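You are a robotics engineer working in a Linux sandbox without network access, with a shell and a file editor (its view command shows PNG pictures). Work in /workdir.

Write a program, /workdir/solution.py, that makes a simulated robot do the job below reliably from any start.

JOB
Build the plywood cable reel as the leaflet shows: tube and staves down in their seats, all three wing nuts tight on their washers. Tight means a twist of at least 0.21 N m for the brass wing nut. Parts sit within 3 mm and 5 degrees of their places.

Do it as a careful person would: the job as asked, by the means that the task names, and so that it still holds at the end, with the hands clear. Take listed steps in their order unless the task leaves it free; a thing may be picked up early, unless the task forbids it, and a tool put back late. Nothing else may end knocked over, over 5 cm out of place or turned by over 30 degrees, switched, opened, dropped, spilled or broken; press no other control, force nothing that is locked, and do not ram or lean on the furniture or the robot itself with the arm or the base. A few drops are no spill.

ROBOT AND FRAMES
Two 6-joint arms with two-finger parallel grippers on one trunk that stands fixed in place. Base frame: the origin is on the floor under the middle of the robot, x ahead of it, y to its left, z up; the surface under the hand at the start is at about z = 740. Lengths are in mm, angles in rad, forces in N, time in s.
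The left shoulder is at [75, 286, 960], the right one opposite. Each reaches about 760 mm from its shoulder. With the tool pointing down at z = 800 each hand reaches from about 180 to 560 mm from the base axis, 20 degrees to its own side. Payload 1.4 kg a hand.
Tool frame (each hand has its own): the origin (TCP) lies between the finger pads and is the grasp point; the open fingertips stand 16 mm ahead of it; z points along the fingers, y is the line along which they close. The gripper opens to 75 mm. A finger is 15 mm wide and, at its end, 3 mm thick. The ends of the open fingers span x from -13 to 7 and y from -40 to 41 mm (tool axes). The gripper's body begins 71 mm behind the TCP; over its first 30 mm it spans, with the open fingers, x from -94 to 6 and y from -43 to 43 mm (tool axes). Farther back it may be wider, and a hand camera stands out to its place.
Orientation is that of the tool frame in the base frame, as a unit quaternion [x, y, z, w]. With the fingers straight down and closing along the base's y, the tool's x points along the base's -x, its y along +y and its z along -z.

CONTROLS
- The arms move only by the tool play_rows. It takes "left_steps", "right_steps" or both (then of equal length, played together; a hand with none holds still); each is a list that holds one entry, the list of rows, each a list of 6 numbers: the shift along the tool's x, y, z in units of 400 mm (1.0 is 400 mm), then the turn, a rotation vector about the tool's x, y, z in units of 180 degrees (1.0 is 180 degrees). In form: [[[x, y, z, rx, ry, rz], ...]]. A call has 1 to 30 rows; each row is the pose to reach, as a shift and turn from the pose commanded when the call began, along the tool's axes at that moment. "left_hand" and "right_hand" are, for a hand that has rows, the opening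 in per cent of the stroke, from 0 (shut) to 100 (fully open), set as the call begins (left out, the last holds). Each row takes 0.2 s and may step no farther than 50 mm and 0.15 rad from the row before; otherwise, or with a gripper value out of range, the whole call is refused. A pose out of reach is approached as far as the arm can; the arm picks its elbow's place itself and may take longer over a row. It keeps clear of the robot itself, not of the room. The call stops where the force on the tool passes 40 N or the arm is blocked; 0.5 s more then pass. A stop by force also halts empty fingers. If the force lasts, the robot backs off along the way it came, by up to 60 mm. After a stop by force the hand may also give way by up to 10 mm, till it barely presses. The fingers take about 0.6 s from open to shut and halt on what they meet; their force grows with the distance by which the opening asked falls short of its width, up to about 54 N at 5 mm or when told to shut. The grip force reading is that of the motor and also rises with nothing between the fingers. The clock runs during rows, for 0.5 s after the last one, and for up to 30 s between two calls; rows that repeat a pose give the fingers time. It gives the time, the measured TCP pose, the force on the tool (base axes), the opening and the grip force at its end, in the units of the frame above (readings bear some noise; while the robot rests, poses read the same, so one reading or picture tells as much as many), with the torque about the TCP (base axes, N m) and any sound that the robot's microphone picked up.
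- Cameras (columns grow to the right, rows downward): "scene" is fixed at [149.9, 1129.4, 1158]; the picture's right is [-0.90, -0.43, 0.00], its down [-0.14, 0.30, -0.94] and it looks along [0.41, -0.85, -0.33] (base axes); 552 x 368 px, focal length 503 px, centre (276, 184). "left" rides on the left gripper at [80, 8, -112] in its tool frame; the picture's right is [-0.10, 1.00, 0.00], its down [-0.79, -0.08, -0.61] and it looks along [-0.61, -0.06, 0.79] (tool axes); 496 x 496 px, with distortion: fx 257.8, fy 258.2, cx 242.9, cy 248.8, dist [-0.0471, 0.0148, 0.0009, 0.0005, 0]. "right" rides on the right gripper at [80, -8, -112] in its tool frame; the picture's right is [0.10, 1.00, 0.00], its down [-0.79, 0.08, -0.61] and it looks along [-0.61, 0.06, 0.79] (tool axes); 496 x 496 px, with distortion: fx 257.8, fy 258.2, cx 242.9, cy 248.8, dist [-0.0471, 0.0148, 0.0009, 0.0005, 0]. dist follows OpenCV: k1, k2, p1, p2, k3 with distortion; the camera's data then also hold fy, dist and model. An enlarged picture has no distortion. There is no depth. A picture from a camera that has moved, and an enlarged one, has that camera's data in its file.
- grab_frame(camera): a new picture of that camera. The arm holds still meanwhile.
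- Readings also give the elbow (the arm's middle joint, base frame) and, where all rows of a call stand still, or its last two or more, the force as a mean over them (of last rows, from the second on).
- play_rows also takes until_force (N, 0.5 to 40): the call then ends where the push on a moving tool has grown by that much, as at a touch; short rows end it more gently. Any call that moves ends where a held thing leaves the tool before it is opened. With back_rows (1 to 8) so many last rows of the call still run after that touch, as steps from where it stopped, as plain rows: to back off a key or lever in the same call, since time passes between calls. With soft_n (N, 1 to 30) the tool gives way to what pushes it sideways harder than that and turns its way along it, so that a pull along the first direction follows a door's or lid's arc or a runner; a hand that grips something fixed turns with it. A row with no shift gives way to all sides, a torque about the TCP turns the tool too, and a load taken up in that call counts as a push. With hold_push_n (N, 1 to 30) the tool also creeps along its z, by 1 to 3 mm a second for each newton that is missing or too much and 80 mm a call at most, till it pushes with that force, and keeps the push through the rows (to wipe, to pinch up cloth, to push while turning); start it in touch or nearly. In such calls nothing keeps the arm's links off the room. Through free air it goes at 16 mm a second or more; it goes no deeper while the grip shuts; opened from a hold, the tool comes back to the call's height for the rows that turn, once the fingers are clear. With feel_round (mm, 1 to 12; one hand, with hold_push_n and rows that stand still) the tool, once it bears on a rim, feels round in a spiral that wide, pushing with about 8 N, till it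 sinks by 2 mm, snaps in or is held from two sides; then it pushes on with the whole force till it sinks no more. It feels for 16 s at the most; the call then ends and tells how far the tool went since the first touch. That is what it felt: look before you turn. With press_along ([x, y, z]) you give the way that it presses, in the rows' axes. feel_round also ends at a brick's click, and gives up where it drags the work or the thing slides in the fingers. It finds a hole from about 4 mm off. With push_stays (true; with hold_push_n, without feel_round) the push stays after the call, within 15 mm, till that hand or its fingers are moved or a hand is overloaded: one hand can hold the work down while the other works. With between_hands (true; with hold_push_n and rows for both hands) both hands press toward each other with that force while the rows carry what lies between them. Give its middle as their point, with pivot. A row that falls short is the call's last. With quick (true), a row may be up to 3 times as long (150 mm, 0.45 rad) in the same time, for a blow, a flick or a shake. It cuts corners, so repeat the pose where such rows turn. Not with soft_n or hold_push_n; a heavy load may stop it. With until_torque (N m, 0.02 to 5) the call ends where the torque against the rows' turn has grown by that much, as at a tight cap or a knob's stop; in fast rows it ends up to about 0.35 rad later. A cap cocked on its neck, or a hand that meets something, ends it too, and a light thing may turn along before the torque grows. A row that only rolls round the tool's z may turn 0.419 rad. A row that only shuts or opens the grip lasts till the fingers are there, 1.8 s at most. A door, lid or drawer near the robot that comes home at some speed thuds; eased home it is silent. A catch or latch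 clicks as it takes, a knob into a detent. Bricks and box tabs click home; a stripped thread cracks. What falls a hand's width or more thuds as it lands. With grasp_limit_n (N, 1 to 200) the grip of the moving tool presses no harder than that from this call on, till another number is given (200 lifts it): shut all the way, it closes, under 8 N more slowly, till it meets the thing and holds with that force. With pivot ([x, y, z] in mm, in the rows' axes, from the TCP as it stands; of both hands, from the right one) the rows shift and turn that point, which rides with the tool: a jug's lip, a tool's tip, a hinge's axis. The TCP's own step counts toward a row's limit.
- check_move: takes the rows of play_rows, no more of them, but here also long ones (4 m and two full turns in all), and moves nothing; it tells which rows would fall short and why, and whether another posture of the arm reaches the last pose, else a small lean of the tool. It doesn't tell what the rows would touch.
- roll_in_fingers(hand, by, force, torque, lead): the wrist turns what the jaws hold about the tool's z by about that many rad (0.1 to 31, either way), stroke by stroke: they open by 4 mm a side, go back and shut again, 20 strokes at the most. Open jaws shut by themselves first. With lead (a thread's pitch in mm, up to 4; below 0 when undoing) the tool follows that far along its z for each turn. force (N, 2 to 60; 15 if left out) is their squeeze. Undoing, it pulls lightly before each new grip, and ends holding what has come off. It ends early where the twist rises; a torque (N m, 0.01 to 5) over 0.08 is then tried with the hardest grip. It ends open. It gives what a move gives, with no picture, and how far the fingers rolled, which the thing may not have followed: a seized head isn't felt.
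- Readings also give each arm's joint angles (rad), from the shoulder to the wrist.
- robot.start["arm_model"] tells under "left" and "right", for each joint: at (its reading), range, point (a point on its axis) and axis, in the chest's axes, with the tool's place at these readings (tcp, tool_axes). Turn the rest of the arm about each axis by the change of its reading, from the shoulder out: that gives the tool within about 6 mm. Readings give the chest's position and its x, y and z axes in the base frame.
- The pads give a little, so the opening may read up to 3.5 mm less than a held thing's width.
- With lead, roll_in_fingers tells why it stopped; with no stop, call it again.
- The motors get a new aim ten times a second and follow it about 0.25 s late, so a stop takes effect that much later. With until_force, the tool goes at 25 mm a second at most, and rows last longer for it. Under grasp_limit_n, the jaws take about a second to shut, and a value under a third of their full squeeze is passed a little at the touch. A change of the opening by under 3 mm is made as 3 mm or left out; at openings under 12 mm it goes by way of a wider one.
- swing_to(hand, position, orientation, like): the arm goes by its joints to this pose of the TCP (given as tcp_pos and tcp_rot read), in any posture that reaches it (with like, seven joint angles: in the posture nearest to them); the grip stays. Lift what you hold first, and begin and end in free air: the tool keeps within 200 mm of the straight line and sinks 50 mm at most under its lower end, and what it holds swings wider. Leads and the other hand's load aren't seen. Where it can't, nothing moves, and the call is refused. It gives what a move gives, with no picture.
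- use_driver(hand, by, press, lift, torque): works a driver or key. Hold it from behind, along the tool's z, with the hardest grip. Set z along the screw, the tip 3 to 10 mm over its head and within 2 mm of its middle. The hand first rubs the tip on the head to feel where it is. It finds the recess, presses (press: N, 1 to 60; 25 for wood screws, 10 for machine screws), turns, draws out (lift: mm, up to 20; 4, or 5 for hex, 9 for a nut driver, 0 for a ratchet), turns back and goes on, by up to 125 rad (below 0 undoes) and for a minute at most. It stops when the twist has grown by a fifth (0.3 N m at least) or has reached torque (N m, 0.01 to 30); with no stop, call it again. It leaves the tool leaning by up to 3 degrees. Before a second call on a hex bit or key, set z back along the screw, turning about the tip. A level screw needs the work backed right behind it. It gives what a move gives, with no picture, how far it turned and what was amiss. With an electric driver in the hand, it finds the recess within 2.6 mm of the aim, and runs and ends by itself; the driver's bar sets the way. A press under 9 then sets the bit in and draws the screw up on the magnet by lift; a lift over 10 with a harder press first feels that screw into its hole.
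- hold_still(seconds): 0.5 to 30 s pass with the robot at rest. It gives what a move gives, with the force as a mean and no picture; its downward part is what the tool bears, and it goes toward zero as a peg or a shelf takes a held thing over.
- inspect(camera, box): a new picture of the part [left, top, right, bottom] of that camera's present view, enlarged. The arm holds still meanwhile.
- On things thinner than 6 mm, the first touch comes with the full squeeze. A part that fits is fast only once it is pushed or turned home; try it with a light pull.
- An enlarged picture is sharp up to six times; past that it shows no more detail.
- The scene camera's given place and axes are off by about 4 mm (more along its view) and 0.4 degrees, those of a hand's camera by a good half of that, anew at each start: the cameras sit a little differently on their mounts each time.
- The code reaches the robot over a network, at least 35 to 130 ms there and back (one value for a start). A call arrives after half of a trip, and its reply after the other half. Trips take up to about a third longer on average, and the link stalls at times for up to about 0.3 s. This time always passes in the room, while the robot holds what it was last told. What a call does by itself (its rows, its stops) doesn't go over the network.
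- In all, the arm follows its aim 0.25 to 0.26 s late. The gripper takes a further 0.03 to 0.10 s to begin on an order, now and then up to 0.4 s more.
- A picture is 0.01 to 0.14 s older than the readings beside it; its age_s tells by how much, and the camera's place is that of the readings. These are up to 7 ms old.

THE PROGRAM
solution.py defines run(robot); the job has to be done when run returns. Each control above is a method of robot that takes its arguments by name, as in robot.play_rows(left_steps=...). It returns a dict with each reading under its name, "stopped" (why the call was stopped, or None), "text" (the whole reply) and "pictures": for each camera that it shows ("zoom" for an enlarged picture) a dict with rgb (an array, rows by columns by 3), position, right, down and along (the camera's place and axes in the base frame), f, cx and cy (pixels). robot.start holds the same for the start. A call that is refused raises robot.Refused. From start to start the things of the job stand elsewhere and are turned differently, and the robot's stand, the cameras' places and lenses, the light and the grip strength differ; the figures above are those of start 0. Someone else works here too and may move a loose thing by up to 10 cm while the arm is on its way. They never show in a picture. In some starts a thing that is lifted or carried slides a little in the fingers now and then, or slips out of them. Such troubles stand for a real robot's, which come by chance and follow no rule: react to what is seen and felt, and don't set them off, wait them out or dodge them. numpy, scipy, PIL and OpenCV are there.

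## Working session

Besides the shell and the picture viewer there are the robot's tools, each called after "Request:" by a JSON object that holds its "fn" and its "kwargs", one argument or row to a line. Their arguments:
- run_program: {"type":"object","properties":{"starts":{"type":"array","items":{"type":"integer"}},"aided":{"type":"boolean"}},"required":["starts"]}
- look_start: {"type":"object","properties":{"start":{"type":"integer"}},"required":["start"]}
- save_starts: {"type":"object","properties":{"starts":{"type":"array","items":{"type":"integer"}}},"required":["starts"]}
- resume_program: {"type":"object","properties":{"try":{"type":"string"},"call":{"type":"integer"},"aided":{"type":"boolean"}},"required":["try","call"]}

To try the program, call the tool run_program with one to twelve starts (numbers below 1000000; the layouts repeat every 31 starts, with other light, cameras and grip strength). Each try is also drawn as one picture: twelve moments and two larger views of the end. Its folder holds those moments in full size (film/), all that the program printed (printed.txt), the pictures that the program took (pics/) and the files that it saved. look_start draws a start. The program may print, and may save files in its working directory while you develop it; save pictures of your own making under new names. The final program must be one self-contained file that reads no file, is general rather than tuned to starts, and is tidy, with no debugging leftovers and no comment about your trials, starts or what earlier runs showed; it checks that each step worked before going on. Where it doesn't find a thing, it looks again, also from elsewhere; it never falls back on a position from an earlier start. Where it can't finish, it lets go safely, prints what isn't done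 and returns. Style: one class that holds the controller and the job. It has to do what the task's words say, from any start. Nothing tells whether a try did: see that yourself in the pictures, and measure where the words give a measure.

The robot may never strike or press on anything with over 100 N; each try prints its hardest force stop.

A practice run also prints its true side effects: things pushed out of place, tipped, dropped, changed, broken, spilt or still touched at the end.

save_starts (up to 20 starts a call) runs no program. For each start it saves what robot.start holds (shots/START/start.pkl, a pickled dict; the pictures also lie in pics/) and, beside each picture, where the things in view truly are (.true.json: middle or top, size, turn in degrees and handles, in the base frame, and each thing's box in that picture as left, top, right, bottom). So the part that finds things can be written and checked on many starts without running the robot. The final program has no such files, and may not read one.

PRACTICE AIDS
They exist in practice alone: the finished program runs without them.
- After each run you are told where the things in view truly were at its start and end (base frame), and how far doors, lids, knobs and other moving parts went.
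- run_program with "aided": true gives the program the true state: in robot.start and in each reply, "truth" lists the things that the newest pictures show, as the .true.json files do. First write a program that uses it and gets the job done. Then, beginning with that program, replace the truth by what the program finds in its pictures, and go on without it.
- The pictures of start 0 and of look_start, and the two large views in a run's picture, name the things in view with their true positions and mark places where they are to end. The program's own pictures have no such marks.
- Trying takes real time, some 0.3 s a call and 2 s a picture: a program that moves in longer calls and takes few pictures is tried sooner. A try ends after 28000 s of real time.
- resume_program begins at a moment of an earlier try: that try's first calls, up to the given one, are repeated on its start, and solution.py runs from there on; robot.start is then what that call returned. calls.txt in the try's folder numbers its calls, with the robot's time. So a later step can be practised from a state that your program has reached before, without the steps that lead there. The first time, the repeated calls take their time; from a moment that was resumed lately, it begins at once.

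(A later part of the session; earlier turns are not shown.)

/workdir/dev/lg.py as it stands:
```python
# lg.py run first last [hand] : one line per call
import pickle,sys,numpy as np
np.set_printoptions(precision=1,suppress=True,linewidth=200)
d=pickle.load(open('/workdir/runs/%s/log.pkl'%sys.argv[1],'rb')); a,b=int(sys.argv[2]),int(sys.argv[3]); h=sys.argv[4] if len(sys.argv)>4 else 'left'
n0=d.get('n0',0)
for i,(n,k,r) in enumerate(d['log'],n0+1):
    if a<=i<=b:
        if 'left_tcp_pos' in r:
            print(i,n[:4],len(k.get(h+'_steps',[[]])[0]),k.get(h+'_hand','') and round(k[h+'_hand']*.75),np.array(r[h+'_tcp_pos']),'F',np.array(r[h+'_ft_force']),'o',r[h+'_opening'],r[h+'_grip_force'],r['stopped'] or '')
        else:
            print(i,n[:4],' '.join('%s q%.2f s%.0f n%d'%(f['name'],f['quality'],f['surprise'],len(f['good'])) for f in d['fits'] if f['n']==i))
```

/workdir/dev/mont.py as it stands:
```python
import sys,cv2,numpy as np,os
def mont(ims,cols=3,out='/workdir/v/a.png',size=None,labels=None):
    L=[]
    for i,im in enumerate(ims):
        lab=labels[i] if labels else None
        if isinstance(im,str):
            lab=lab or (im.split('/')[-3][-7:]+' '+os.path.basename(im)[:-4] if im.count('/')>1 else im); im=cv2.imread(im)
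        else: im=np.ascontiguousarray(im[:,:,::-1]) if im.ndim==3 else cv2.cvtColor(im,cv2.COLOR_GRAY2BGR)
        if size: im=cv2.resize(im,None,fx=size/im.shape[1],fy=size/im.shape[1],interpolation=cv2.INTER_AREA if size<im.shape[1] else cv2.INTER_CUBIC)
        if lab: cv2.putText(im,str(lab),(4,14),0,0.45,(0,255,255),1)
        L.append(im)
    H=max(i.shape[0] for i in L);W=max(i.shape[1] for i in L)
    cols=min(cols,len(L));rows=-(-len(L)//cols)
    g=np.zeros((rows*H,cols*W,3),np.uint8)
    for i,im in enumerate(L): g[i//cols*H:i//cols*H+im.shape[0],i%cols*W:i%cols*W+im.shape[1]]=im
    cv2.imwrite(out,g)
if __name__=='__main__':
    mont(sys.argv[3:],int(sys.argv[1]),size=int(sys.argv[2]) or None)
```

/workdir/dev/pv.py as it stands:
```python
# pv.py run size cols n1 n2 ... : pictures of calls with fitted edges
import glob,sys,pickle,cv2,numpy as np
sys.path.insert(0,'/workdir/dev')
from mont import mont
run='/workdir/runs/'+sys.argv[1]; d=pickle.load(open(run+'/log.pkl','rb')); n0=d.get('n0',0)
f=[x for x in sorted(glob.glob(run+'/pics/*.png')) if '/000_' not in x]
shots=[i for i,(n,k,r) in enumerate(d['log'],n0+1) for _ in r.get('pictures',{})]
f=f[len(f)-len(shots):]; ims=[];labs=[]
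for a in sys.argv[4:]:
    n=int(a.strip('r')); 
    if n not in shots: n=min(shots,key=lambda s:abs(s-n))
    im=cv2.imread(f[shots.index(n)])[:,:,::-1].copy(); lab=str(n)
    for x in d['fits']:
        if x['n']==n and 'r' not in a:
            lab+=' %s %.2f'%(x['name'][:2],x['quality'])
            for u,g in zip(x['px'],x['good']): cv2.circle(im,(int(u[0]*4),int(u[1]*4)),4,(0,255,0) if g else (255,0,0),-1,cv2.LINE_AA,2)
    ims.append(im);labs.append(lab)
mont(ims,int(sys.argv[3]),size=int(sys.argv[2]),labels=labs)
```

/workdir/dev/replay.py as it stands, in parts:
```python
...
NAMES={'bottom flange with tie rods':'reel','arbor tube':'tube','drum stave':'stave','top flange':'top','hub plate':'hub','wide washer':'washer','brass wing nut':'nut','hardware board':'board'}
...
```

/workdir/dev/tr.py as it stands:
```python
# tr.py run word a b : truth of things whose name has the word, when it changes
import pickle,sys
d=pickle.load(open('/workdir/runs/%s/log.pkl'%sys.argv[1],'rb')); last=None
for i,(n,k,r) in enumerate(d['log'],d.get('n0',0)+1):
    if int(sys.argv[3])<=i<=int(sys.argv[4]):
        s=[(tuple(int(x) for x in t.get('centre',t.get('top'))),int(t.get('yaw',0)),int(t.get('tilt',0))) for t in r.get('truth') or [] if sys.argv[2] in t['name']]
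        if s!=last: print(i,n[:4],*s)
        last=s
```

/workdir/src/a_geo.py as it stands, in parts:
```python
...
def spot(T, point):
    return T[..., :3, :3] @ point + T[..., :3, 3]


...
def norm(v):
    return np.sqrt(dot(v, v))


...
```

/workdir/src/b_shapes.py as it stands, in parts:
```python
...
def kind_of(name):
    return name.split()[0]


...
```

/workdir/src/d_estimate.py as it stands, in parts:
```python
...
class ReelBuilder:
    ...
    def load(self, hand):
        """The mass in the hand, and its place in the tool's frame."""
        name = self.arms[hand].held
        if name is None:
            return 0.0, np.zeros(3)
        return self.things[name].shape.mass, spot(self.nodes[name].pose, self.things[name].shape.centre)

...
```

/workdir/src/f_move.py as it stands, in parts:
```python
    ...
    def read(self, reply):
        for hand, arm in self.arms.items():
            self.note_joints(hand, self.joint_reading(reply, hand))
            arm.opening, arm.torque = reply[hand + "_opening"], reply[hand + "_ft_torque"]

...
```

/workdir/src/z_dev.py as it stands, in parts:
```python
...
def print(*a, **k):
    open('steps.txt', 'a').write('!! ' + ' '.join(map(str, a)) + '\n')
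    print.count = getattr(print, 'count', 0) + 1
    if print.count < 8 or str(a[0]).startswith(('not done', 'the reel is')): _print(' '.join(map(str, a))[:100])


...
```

```bash
cd /workdir; sh() { grep -v -E "twist|stroke|pressed|started|seated|END|RECOVER" runs/036_start$1/steps.txt | sed 's/ [0-9]*s\]/]/' | cut -c1-100 | awk '{printf "%s | ", $0} END {print ""}'; }; sh 3 | sed 's/\[[0-9]*\] [a-z]* [0-9] lowered [0-9.]* | //g'| cut -c1-3300; echo; sh 24 | cut -c1-3900; echo; sh 11 | cut -c1-500
```

```text
[21] survey  | [32] stationed [439. 257. 747.] | [32] plan nut 1 l26/18 | [39] plan nut 1 l226/13 | [49] find nut 1 0.9 [ 300. -147.  744.] 111 | [49] plan tube l5/16 r6/4 | [58] plan tube l528/16 r6/4 | [64] plan tube r6/4 | [72] plan tube r528/4 | [78] LAID tube | [82] find tube 0.98 [ 391. -342.  755.] 91 | [82] plan tube r241/45 l187/31 | [82] plan tube r243/51 r6/40 | [89] plan tube r528/30 l166/17 | [95] plan tube r3/12 l222/1 | [102] plan tube r528/12 l232/1 | [108] plan tube l173/1 | [117] plan tube l528/1 | [124] tube lowered 6.36 | [129] SHIFTED stave 0 | [129] plan stave 0 r67/14 l133/5 | !! the stave 0 is not where it was | [136] find stave 0 0.93 [ 355. -222.  804.] 0 | [136] plan stave 0 r3/13 l13/5 | [144] plan stave 0 r172/13 l12/2 | [150] plan stave 0 l12/2 | [159] plan stave 0 l172/2 | [175] plan stave 1 l12/2 | [183] plan stave 1 l172/3 | [199] plan stave 2 r77/12 l132/2 | [207] plan stave 2 r172/13 l132/3 | [213] plan stave 2 l132/3 | [221] plan stave 2 l172/3 | [241] plan top l1/2 | [249] plan top l120/1 | [260] top lowered 11.38 | [265] plan hub l142/4 | [274] plan hub l216/2 | [292] hub lowered 10.41 | [297] plan washer 2 l4/16 | [307] plan washer 2 l288/6 | [324] plan washer 0 l4/16 | [334] plan washer 0 l288/7 | [335] DROP washer 0 [424.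 304. 932.] | !! test drop | [341] find washer 0 0.97 [438. 290. 886.] 2 | [341] plan washer 0 l221/34 | !!    STOP 352 stopped in row 3 (left hand): the held thing left the tool; the commanded pose is now | !! the move was cut short: stopped in row 3 (left hand): the held thing left the tool; the commanded | [357] find washer 0 0.5 [444. 287. 884.] 3 | [360] find washer 0 1.0 [442. 287. 886.] 1 | [360] plan washer 0 l217/36 | !! the jaws missed the washer 0 | [370] plan washer 0 l222/36 | [376] washer 0 regrasp [ 5.1   0.14 19.39] | [379] washer 0 regrasp [ 4.09 -2.75 19.03] | [382] washer 0 regrasp [ 2.69 -2.5  19.27] | !! the jaws missed the washer 0 | [386] plan washer 0 l160/33 | [394] plan washer 0 l288/20 | [409] plan washer 1 l4/16 | [418] plan washer 1 l288/7 | [434] plan nut 1 r5/34 r2/21 l1/5 | [444] plan nut 1 r226/31 r2/21 l1/5 | [445] DROP nut 1 [ 319. -167.  801.] | !! test drop | [451] find nut 1 0.84 [ 314. -180.  747.] 91 | [451] plan nut 1 r2/21 l1/5 | [460] plan nut 1 r226/16 l1/5 | [466] plan nut 1 l1/5 | [475] plan nut 1 l226/2 | [489] plan nut 0 l17/47 r2/21 l1/5 | [495] plan nut 0 l226/44 r2/21 l1/5 | [496] DROP nut 0 [ 396. -119.  809.] | !! test drop | [503] find nut 0 0.89 [ 394. -131.  742.] 114 | [503] plan nut 0 r2/21 l1/5 | [512] plan nut 0 r226/17 l1/5 | [518] plan nut 0 l1/5 | [529] plan nut 0 l226/1 | [546] plan nut 2 r26/46 r2/23 l1/8 | [555] plan nut 2 r226/42 r2/23 l1/8 | [565] find nut 2 0.72 [489. -93. 748.] 112 | [565] plan nut 2 r2/23 l1/8 | [573] plan nut 2 r226/20 l1/8 | [579] plan nut 2 l1/8 | [588] plan nut 2 l226/4 | !! the reel is built and its nuts are tight | 

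[21] survey  | [33] stationed [435. 269. 747.] | [33] plan tube l6/11 l2/0 | [41] plan tube l528/11 | [68] tube touched -6.11 | [68] tube lowered -6.53 | [92] tube touched -6.39 | [92] tube lowered -6.88 | [116] tube touched -6.58 | [116] tube lowered -7.09 | [140] tube touched -6.46 | [140] tube lowered -6.35 | [164] tube touched -11.64 | [164] tube lowered -11.68 | !! the tube doesn't go in | [166] plan tube l528/20 l2/8 | [172] plan tube l2/8 | [179] plan tube l528/8 | [190] tube lowered 5.95 | [195] plan stave 2 r67/12 r6/3 | [204] plan stave 2 r172/12 r6/3 | [210] plan stave 2 r6/3 | [218] plan stave 2 r172/4 | [224] LAID stave 2 | [228] find stave 2 0.92 [ 500. -324.  765.] 89 | [228] plan stave 2 r169/39 l102/15 | [236] plan stave 2 r172/29 l133/5 | [243] plan stave 2 l133/5 | [251] plan stave 2 l172/5 | [269] stave 2 touched 0.03 | [269] stave 2 lowered 0.67 | [285] stave 2 touched 0.4 | [285] stave 2 lowered 0.66 | [303] stave 2 lowered 5.59 | [308] plan stave 0 l132/3 | [317] plan stave 0 l172/3 | [333] stave 0 lowered 5.16 | [338] plan stave 1 r93/13 l12/2 | [348] plan stave 1 r172/13 l12/2 | [354] plan stave 1 l12/2 | [363] plan stave 1 l172/2 | [390] stave 1 touched 1.58 | [390] stave 1 lowered 3.27 | !! the stave 1 is not down in its seat | [395] plan stave 1 l139/1 | [403] plan stave 1 l172/0 | [415] stave 1 lowered 6.92 | [420] plan top l111/2 | [428] plan top l120/2 | [439] top lowered 9.96 | [444] SHIFTED hub | [444] plan hub l209/6 | !! the hub is not where it was | [450] find hub 0.9 [645. -18. 741.] 1 | [450] plan hub l135/6 | [459] plan hub l216/2 | [475] hub lowered 10.5 | [480] SHIFTED washer 2 | [480] plan washer 2 l129/9 | !! the washer 2 is not where it was | [487] find washer 2 1.0 [442. -38. 756.] 1 | [487] plan washer 2 l145/25 | [493] washer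 2 regrasp [-3.58 -1.63 11.34] | [500] plan washer 2 l288/24 | [514] washer 2 lowered 8.4 | [519] plan washer 1 l4/16 | [528] plan washer 1 l288/6 | [541] washer 1 lowered 5.29 | [546] plan washer 0 l4/16 | [556] plan washer 0 l288/7 | [569] washer 0 touched 4.43 | [569] washer 0 lowered 4.45 | [574] plan nut 0 r62/43 r2/20 l1/4 | [583] plan nut 0 r226/39 r2/20 l1/4 | [584] DROP nut 0 [331.  56. 867.] | !!    TEXT 585 heard: thud | !! test drop | [591] find nut 0 0.77 [370.  90. 747.] 114 | [591] plan nut 0 r29/44 r2/20 l1/4 | [598] plan nut 0 r226/40 r2/20 l1/4 | [607] find nut 0 0.88 [ 419. -150.  748.] 98 | [607] plan nut 0 r2/20 l1/4 | [612] nut 0 regrasp [-2.87  0.76 11.17] | [615] nut 0 regrasp [-2.82  0.8  11.28] | [618] nut 0 regrasp [-2.56  0.8  11.07] | [621] plan nut 0 r226/16 l1/4 | [627] plan nut 0 l1/4 | [636] plan nut 0 l226/1 | [643] nut 0 lowered 5.86 | [647] plan nut 1 l98/59 l0/5 | [658] plan nut 1 l226/25 l0/5 | [667] find nut 1 0.61 [340. 320. 888.] 1 | [670] find nut 1 0.61 [341. 324. 890.] 1 | [690] find nut 1 0.59 [341. 320. 888.] 1 | [690] plan nut 1 l1/5 | [700] plan nut 1 l226/2 | [710] nut 1 lowered 5.05 | [714] plan nut 2 r26/44 r2/22 l1/6 | [722] plan nut 2 r226/40 r2/22 l1/6 | [732] find nut 2 0.79 [ 518. -163.  747.] 112 | [732] plan nut 2 r2/22 l1/6 | [740] plan nut 2 r226/18 l1/6 | [746] plan nut 2 l1/6 | [756] plan nut 2 l226/2 | [766] nut 2 lowered 5.38 | !! the reel is built and its nuts are tight | 

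[21] survey nut 2:0.67 | [33] stationed [440. 292. 747.] | [33] plan tube l236/11 | [40] plan tube l528/12 l62/0 | [41] DROP tube [627. 203. 910.] | !!    TEXT 42 heard: thud | !! test drop | [47] find tube 0.9 [654. 105. 751.] 89 | !! no way to move the tube | [51] find tube 0.96 [654. 106. 750.] 88 | !! no way to move the tube | [55] find tube 0.9 [651. 108. 752.] 89 | !! no way to move the tube | !! the tube could not be brought to its place | [59] find tube 0.93 [655. 106. 749.] 89 | !! no w
```

```bash
cd /workdir; python3 dev/lg.py 036_start24 41 70 left | cut -c1-150; python3 dev/pv.py 036_start24 496 3 44 67 68
```

```text
41 insp tube q0.83 s1 n41
42 play 22  [436.9 272.4 912.2] F [0.7 0.3 2.3] o 30.8 48.6 
43 insp tube q0.85 s0 n41
44 insp reel q0.80 s1 n147 rod 0 q0.70 s2 n83 rod 1 q0.56 s2 n84 rod 2 q0.70 s1 n83 tube q0.83 s0 n41
45 play 7  [436.8 272.3 879.1] F [-0.9  0.   3.5] o 30.8 48.8 
46 insp reel q0.80 s0 n20 tube q0.94 s1 n16
47 insp reel q0.87 s4 n318 tube q0.74 s0 n39
48 play 2  [436.8 273.3 879.5] F [-1.8  1.5 -0.6] o 30.8 48.9 
49 play 2  [436.3 274.  879.4] F [-1.8  1.3 -1.2] o 30.8 49.0 
50 play 2  [435.9 272.9 879.5] F [-2.6  2.9 -1.2] o 30.8 48.3 
51 play 2  [436.1 274.1 879.5] F [-1.  -0.6 -0.7] o 30.8 48.6 
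52 play 2  [436.2 273.9 879.5] F [-1.  -0.3 -0.7] o 30.8 48.8 
53 insp reel q0.89 s1 n18 tube q1.00 s1 n16
54 insp reel q0.85 s0 n322 tube q0.64 s0 n39
55 play 2  [436.2 274.  879.5] F [-0.9 -0.1 -1.4] o 30.8 48.3 
56 play 2  [436.  273.3 879.7] F [ 2.6 -1.9 -0.8] o 30.8 48.6 
57 play 2  [436.  272.9 879.7] F [ 1.3  0.3 -0.3] o 30.8 48.2 
58 play 2  [436.  272.9 879.7] F [ 2.2 -1.5 -0.2] o 30.8 48.7 
59 play 2  [435.9 272.5 879.6] F [ 0.8 -0.5  1. ] o 30.8 48.2 
60 insp reel q0.84 s0 n19 tube q0.94 s1 n16
61 play 2  [435.9 272.5 879.6] F [ 0.3  0.3 -0.5] o 30.8 48.4 
62 play 2  [435.9 272.8 879.6] F [-2.3  1.8 -1. ] o 30.8 48.2 
63 play 2  [436.  273.  879.8] F [ 1.4 -1.3  0.8] o 30.8 48.2 
64 play 2  [436.  273.  879.8] F [-0.1  0.1  0.6] o 30.8 48.8 
65 play 2  [436.  273.  879.9] F [-0.9  0.2 -0.1] o 30.8 48.8 
66 play 6  [437.8 275.  877.8] F [-4.9  2.2  8.1] o 30.8 48.4 
67 insp reel q0.76 s1 n29 tube q1.00 s4 n16
68 insp reel q0.74 s5 n322 tube q0.61 s14 n36
69 play 3  [438.2 274.8 881. ] F [ 2.3 -1.6 -3.4] o 30.8 48.4 
70 insp reel q0.68 s1 n19 tube q0.93 s0 n15
```

View /workdir/v/a.png

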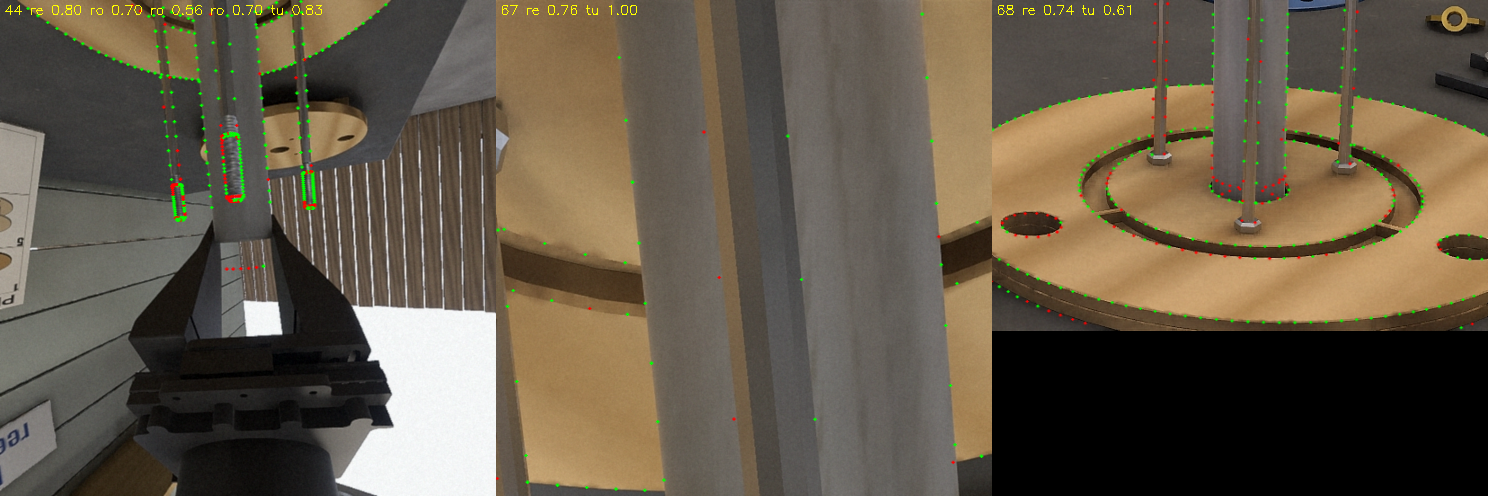

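```bash
cd /workdir; python3 dev/lg.py 036_start24 33 43 left | cut -c1-150; python3 - <<'EOF'
import pickle
d=pickle.load(open('/workdir/runs/036_start24/log.pkl','rb'))
for i,(n,k,r) in enumerate(d['log'],1):
    if 33<=i<=70 and r.get('pictures'):
        print(i,[(t['centre'],t['tilt']) for t in r.get('truth',[]) if 'tube' in t['name']],end=' ')
EOF
python3 dev/pv.py 036_start24 496 3 38 41 43
```

```text
33 insp reel q0.81 s1 n305
34 play 16 52 [708.4 407.6 912.4] F [-11.9  -3.8  -0.3] o 52.1 0.1 
35 insp tube q0.82 s3 n79
36 play 9  [729.2 415.3 867.5] F [-13.1  -3.    0.6] o 52.1 0.0 
37 play 2  [730.3 412.6 869.7] F [7.1 2.  1.5] o 52.1 0.1 
38 insp tube q0.96 s3 n57
39 play 1 0.0 [730.2 412.9 869.5] F [ 2.   0.3 -0.6] o 30.8 50.1 
40 play 9  [706.6 413.1 911.6] F [12.1  2.1 -2. ] o 30.8 48.6 
41 insp tube q0.83 s1 n41
42 play 22  [436.9 272.4 912.2] F [0.7 0.3 2.3] o 30.8 48.6 
43 insp tube q0.85 s0 n41
33 [([731.0, 408.0, 808.0], 0)] 35 [([731.0, 408.0, 808.0], 0)] 38 [([731.0, 408.0, 808.0], 0)] 41 [([708.0, 408.0, 836.0], 0)] 43 [([439.0, 274.0, 847.0], 0)] 44 [([439.0, 274.0, 847.0], 0)] 46 [([438.0, 274.0, 814.0], 1)] 47 [([438.0, 274.0, 814.0], 1)] 53 [([438.0, 274.0, 814.0], 1)] 54 [([438.0, 274.0, 814.0], 1)] 60 [([438.0, 273.0, 814.0], 1)] 67 [([439.0, 274.0, 815.0], 1)] 68 [([439.0, 274.0, 815.0], 1)] 70 [([439.0, 274.0, 815.0], 1)] 
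```

View /workdir/v/a.png

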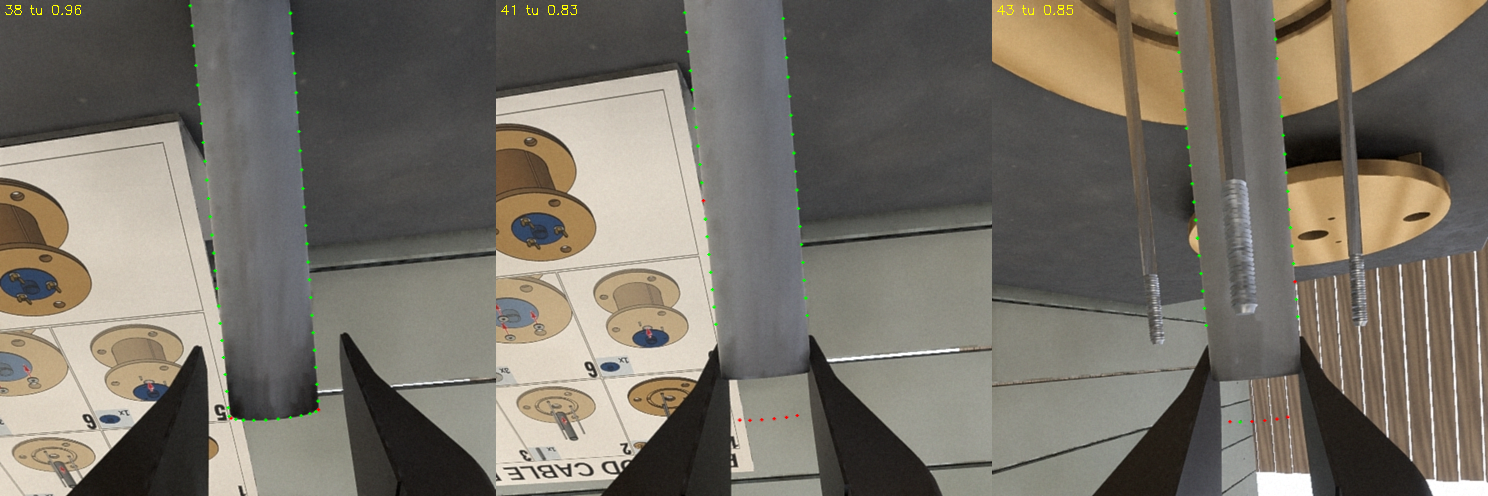

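```bash
cd /workdir; cat > dev/sl.py <<'EOF'
# sl.py runs : held things whose true height under the TCP changed between pictures
exec(open('/workdir/dev/replay.py').read()); print=_print
for run in sys.argv[1:]:
    d=pickle.load(open(run+'/log.pkl','rb')); fits={}; out=[]; last=None; ref={}
    for f in d['fits']: fits.setdefault(f['n'],[]).append(f)
    for i,(n,k,r) in enumerate(d['log'],1):
        if 'left_tcp_pos' in r: last=r
        for f in fits.get(i,[]):
            h=f['camera']; kind=kind_of(f['name'])
            if h=='scene' or kind=='rod' or last is None or not r.get('truth'): continue
            tcp=np.array(last[h+'_tcp_pos']); c=[t for t in r['truth'] if NAMES.get(t['name'])==kind]
            if not c: continue
            p=spot(f['cam']@f['pose'],np.array([60*(kind=='stave'),0,{'tube':68,'stave':63}.get(kind,0)])); t=min(c,key=lambda t:norm(t['centre']-p))
            held=f['load'][h][0]>0 and norm(p-tcp)<75
            if not held:
                if norm(p-tcp)<75: ref[f['name']]=t['centre'][2]-p[2],t['centre'][2]-tcp[2],i
            elif f['name'] in ref:
                e=t['centre'][2]-p[2]-ref[f['name']][0]; s=t['centre'][2]-tcp[2]-ref[f['name']][1]
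                if i-ref[f['name']][2]<8 and (abs(e)>4 or abs(s)>6) and (not out or out[-1][1]!=f['name']): out.append((i,f['name'],'slid %.0f err %.0f q%.2f'%(s,e,f['quality'])))
    print(run[5:],out)
EOF
python3 dev/sl.py runs/03[2456]* 2>&1 | cut -c1-420
```

```text
032_start43 [(166, 'stave 0', 'slid -12 err -3 q0.75'), (217, 'top', 'slid 19 err 0 q0.92'), (322, 'washer 2', 'slid -6 err 1 q1.00'), (377, 'nut 1', 'slid 15 err 14 q0.85'), (508, 'nut 2', 'slid 12 err 13 q0.73'), (696, 'nut 0', 'slid 17 err 15 q0.77')]
032_start47 [(41, 'tube', 'slid -10 err -1 q1.00'), (285, 'top', 'slid 18 err 2 q0.94'), (434, 'nut 0', 'slid 2 err 13 q0.76'), (590, 'nut 1', 'slid 1 err 12 q0.74')]
032_start52 [(39, 'tube', 'slid -7 err -1 q0.93'), (188, 'top', 'slid 14 err -1 q0.96'), (489, 'nut 2', 'slid 11 err 15 q0.79'), (604, 'nut 1', 'slid 7 err 14 q0.52')]
032_start56 [(43, 'tube', 'slid 8 err -1 q0.86'), (182, 'top', 'slid 15 err -1 q0.93'), (332, 'nut 2', 'slid 26 err 19 q0.46'), (491, 'nut 1', 'slid 20 err 13 q0.64'), (625, 'nut 0', 'slid 22 err 12 q0.82')]
034_start14 [(170, 'stave 2', 'slid -6 err -2 q0.75'), (214, 'top', 'slid 12 err -3 q0.99'), (330, 'washer 2', 'slid 6 err -1 q0.97'), (379, 'nut 0', 'slid 6 err 14 q0.81'), (507, 'nut 1', 'slid -6 err 10 q0.47'), (628, 'nut 2', 'slid 11 err 12 q0.75')]
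034_start26 [(309, 'nut 0', 'slid -9 err 10 q0.82'), (430, 'nut 2', 'slid -8 err 12 q0.78'), (571, 'nut 1', 'slid -13 err 11 q0.78')]
034_start27 [(65, 'stave 0', 'slid 8 err 0 q0.82'), (129, 'stave 2', 'slid 8 err -1 q0.94'), (176, 'top', 'slid 16 err -2 q0.94'), (317, 'nut 1', 'slid -6 err 12 q0.76'), (453, 'nut 2', 'slid -5 err 13 q0.80'), (601, 'nut 0', 'slid -5 err 10 q0.95')]
034_start5 [(175, 'top', 'slid 20 err -1 q0.98'), (333, 'nut 0', 'slid 10 err 14 q0.66'), (460, 'nut 2', 'slid 10 err 12 q0.65'), (614, 'nut 1', 'slid 8 err 14 q0.65')]
035_start11 []
035_start24 [(208, 'top', 'slid 17 err -2 q0.94'), (298, 'washer 2', 'slid -8 err 1 q0.95'), (500, 'nut 1', 'slid -2 err 13 q0.75')]
035_start3 []
035_start8 [(174, 'top', 'slid 19 err -3 q0.95')]
036_start11 []
036_start24 [(41, 'tube', 'slid -14 err -14 q0.83'), (236, 'stave 2', 'slid -16 err 0 q0.92'), (428, 'top', 'slid 18 err 3 q0.97'), (742, 'nut 2', 'slid -3 err 14 q0.58')]
036_start3 [(74, 'tube', 'slid 53 err -3 q0.96'), (249, 'top', 'slid 16 err -2 q0.97'), (514, 'nut 0', 'slid 2 err 11 q0.66'), (575, 'nut 2', 'slid 5 err 12 q0.64')]
036_start8 [(134, 'stave 0', 'slid 7 err -0 q0.82'), (241, 'top', 'slid 20 err -2 q0.93'), (444, 'washer 0', 'slid 41 err -2 q1.00'), (517, 'nut 0', 'slid -7 err 13 q0.96'), (825, 'nut 1', 'slid -5 err 13 q0.96')]
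```

```bash
cd /workdir; grep -n -E "stave 1|stave 2 (touched|pressed|seated|lowered)" runs/036_start24/steps.txt | cut -c1-150 | tail -16; python3 dev/lg.py 036_start24 365 394 left | grep -v "play 2 " | cut -c1-150; python3 dev/pv.py 036_start24 496 3 387 389 394 667r 670r 693
```

```text
40:[308 392s] stave 2 seated True [-0.36  0.02 -0.82 -0.   -0.12 -0.43] -0.66
48:[338 428s] plan stave 1 r93/13 l12/2
49:[348 445s] plan stave 1 r172/13 l12/2
50:[354 457s] plan stave 1 l12/2
51:[363 473s] plan stave 1 l172/2
52:[390 498s] stave 1 touched 1.58
53:[390 498s] stave 1 lowered 3.27
54:[391 500s] stave 1 pressed 4.3
55:[395 503s] stave 1 seated True [ 0.23  1.05  9.87 -0.79  8.26 -2.94] 5.83
56:!! the stave 1 is not down in its seat
58:[395 503s] plan stave 1 l139/1
59:[403 515s] plan stave 1 l172/0
60:[415 526s] stave 1 lowered 6.92
61:[416 527s] stave 1 pressed -2.21
62:[420 531s] stave 1 seated True [-0.5  -0.5  -1.24 -0.    0.05 -0.41] -1.26
63:[420 531s] END stave 1 done
365 insp stave 1 q0.90 s1 n115
366 insp reel q0.77 s2 n151 stave 0 q0.93 s3 n57 stave 2 q0.94 s0 n54 tube q0.72 s1 n72 rod 0 q0.73 s0 n88 rod 1 q0.77 s0 n86 rod 2 q0.65 s0 n40 stave
367 play 7  [377.3 244.2 879.2] F [-0.9 -1.4  2.1] o 9.9 50.3 
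368 insp reel q0.94 s1 n16
369 insp reel q0.83 s3 n109 stave 1 q0.14 s0 n37
375 insp reel q1.00 s3 n15
376 insp reel q0.81 s1 n112 stave 1 q0.20 s0 n35
382 insp reel q0.80 s2 n15 stave 1 q0.39 s0 n28
388 play 6  [378.3 240.7 867.8] F [-3.1  0.2  4.2] o 9.9 50.1 
389 insp stave 1 q0.83 s1 n30
390 insp reel q0.88 s0 n125 stave 1 q1.00 s22 n38
391 play 4  [375.9 244.7 868.7] F [ 4.9 -1.3  5.6] o 9.9 50.4 
392 play 1 30 [370.8 245.6 865.3] F [ 0.9  0.1 -2. ] o 28.9 0.1 
393 play 10  [370.5 257.7 914.6] F [ 0.6 -2.3 -3.9] o 28.9 0.1 
394 insp reel q0.81 s1 n134 rod 0 q0.58 s1 n86 rod 1 q0.74 s0 n35 rod 2 q0.57 s0 n86 stave 1 q0.90 s19 n102
```

View /workdir/v/a.png

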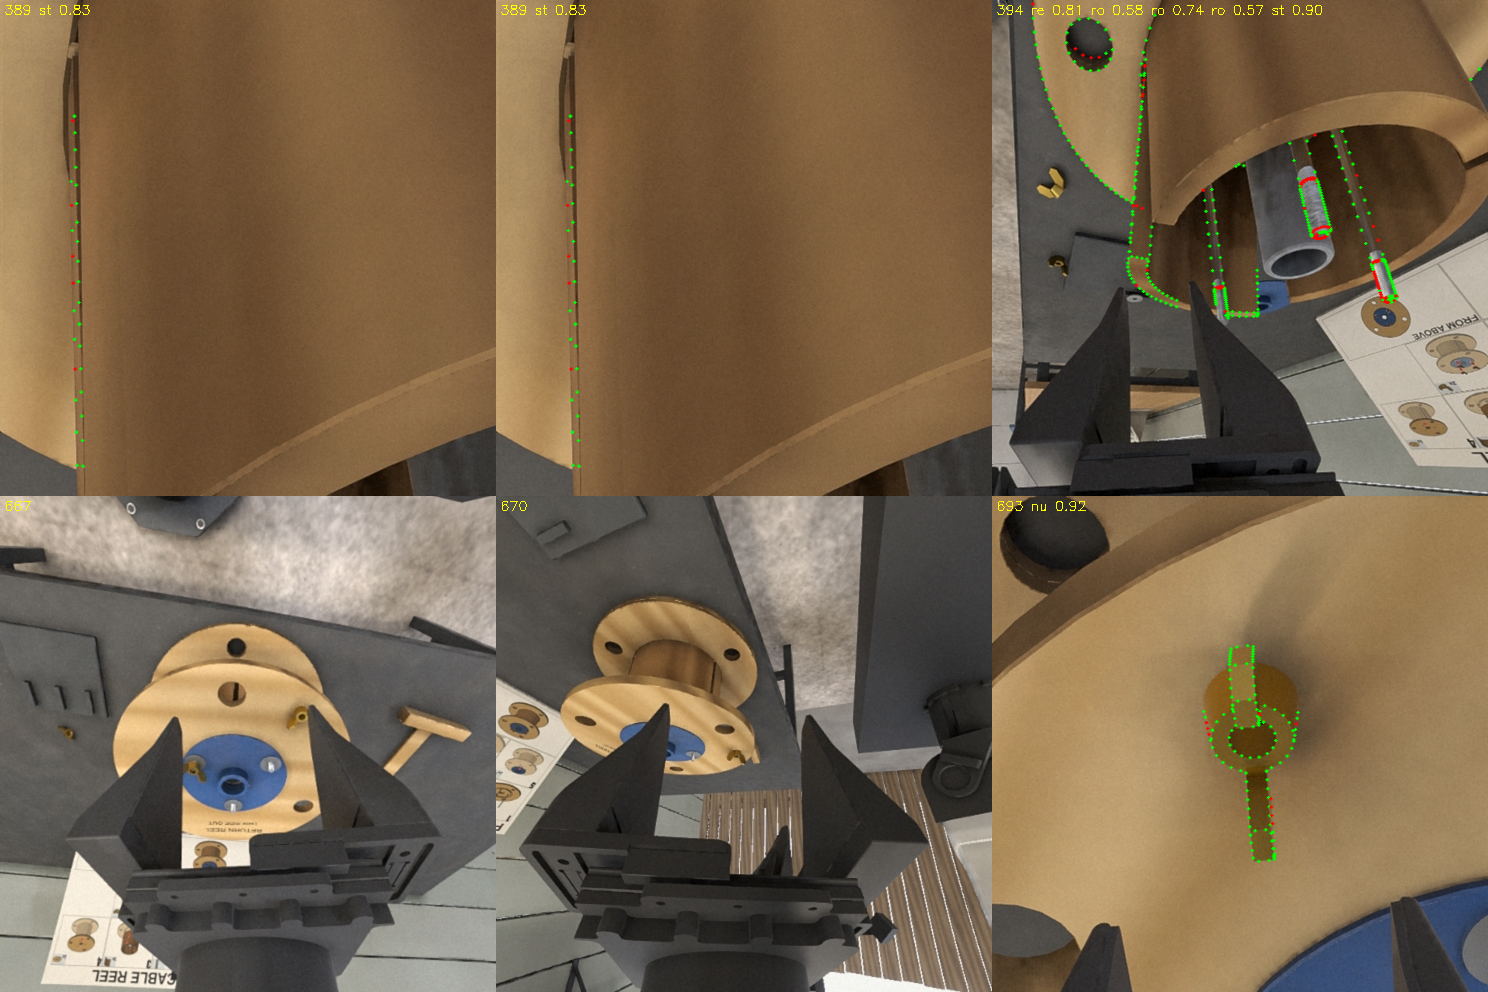

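```bash
cd /workdir; for k in tube stave top hub washer; do echo -n "$k pressed: "; grep -h -E "\] $k( [0-9])? pressed" runs/03[0-6]*/steps.txt | awk '{print $NF}' | sort -n | awk '{a[NR]=$1} END {printf "n=%d min %s med %s top:", NR, a[1], a[int(NR/2)]; for(i=NR-6;i<=NR;i++) printf " %s", a[i]; print ""}'; echo -n "$k lowered: "; grep -h -E "\] $k( [0-9])? lowered" runs/03[0-6]*/steps.txt | awk '{print $NF}' | sort -n | awk '{a[NR]=$1} END {printf "n=%d med %s low:", NR, a[int(NR/2)]; for(i=1;i<=22;i++) printf " %s", a[i]; print ""}'; done; python3 dev/tr.py 036_start8 nut 530 560 | head -5 | cut -c1-250; python3 dev/lg.py 036_start24 252 303 | grep -v "play 2 " | cut -c1-140 | head -22
```

```text
tube pressed: n=22 min -1.02 med -0.52 top: -0.18 -0.08 -0.04 0.27 0.38 0.39 0.67
tube lowered: n=27 med 5.82 low: -11.68 -7.09 -6.88 -6.53 -6.35 5.21 5.45 5.51 5.6 5.67 5.7 5.71 5.82 5.92 5.95 5.95 5.96 6.01 6.01 6.02 6.04 6.14
stave pressed: n=68 min -3.19 med -1.22 top: -0.32 -0.26 -0.2 -0.07 0.15 0.19 4.3
stave lowered: n=88 med 5.72 low: -0.69 0.07 0.66 0.67 0.94 0.96 1.06 1.17 1.2 1.31 1.34 1.44 1.55 1.59 1.73 1.81 1.92 2.15 2.3 2.46 2.92 3.23
top pressed: n=21 min 3.42 med 5.29 top: 6.21 6.24 6.29 6.49 6.83 6.92 7.46
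top lowered: n=21 med 8.88 low: 7.28 7.3 7.79 8.27 8.43 8.55 8.73 8.74 8.87 8.88 9.05 9.12 9.44 9.96 10.5 10.59 10.7 10.96 11.38 11.66 13.52 
hub pressed: n=20 min -1.64 med -1.13 top: -0.92 -0.85 -0.8 -0.69 -0.64 -0.63 -0.18
hub lowered: n=23 med 10.11 low: 0.04 0.06 0.71 7.98 8.28 8.86 8.87 9.22 9.46 9.53 10.11 10.41 10.5 10.6 10.76 10.84 11.49 11.56 11.67 11.72 11.86 12.05
washer pressed: n=59 min -0.23 med 7.31 top: 8.02 8.14 8.18 8.22 8.45 8.68 9.7
washer lowered: n=75 med 5.16 low: 0.47 0.5 0.95 1.22 1.28 1.45 1.56 1.62 1.65 1.66 1.69 1.79 1.86 1.88 1.92 2.05 2.59 3.51 3.81 4.4 4.42 4.45
530 play ((409, 86, 893), -180, 0) ((405, -107, 753), -147, 113) ((488, -180, 745), -122, 113)
533 play ((409, 83, 893), -180, 1) ((405, -107, 753), -147, 113) ((488, -180, 745), -122, 113)
534 play ((404, 88, 938), -179, 2) ((405, -107, 753), -147, 113) ((488, -180, 745), -122, 113)
536 play ((398, 216, 938), -119, 1) ((405, -107, 753), -147, 113) ((488, -180, 745), -122, 113)
537 play ((398, 216, 903), -119, 0) ((405, -107, 753), -147, 113) ((488, -180, 745), -122, 113)
252 play 24  [502.6 338.8 900.5] F [1.2 0.6 1.4] o 9.9 50.0 
253 insp stave 2 q0.82 s0 n120
254 insp reel q0.82 s1 n159 tube q0.80 s1 n89 rod 0 q0.59 s1 n49 rod 1 q0.68 s0 n76 rod 2 q0.70 s1 n84 stave 2 q0.82 s0 n118
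255 play 8  [480.5 331.3 879. ] F [0.4 1.1 2.1] o 9.9 50.1 
256 insp reel q0.78 s13 n72 stave 2 q0.80 s1 n70
257 insp reel q0.80 s8 n264 stave 2 q0.71 s3 n69
263 insp reel q0.75 s1 n69 stave 2 q0.68 s1 n62
264 insp reel q0.36 s5 n264 stave 2 q0.20 s1 n66
266 insp reel q0.80 s3 n64 stave 2 q0.71 s1 n70
267 play 6  [477.8 332.1 869.6] F [-6.2 -2.4  4.3] o 9.9 49.9 
268 insp reel q0.74 s1 n53 stave 2 q0.80 s0 n55
269 insp reel q0.53 s9 n258 stave 2 q0.92 s14 n60
270 play 3  [479.3 332.8 878. ] F [ 2.7 -0.1 -3.5] o 9.9 49.7 
271 insp reel q0.73 s1 n59 stave 2 q0.70 s1 n70
272 insp reel q0.78 s2 n263 stave 2 q0.74 s2 n65
278 insp reel q0.80 s2 n64 stave 2 q0.73 s1 n70
279 insp reel q0.78 s0 n265 stave 2 q0.76 s1 n66
282 insp reel q0.81 s1 n59 stave 2 q0.76 s1 n70
283 play 6  [478.2 332.  869.5] F [-5.  -0.7  4.3] o 9.9 49.8 
284 insp reel q0.67 s2 n54 stave 2 q0.85 s0 n52
285 insp reel q0.82 s3 n257 stave 2 q0.93 s1 n55
286 play 3  [479.  332.1 875.1] F [ 3.2  1.8 -2.7] o 9.9 49.9 
```

```bash
cd /workdir; ls; wc -l src/*
```

```text
bak
build.sh
dev
kin0.py
pics
runs
shots
snaps
solution.py
src
start0
v
   187 src/a_geo.py
   301 src/b_shapes.py
   195 src/c_vision.py
   212 src/d_estimate.py
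   372 src/e_look.py
   241 src/f_move.py
   292 src/g_plan.py
   345 src/h_handle.py
   129 src/i_nuts.py
   192 src/j_job.py
   120 src/z_dev.py
  2586 total
```

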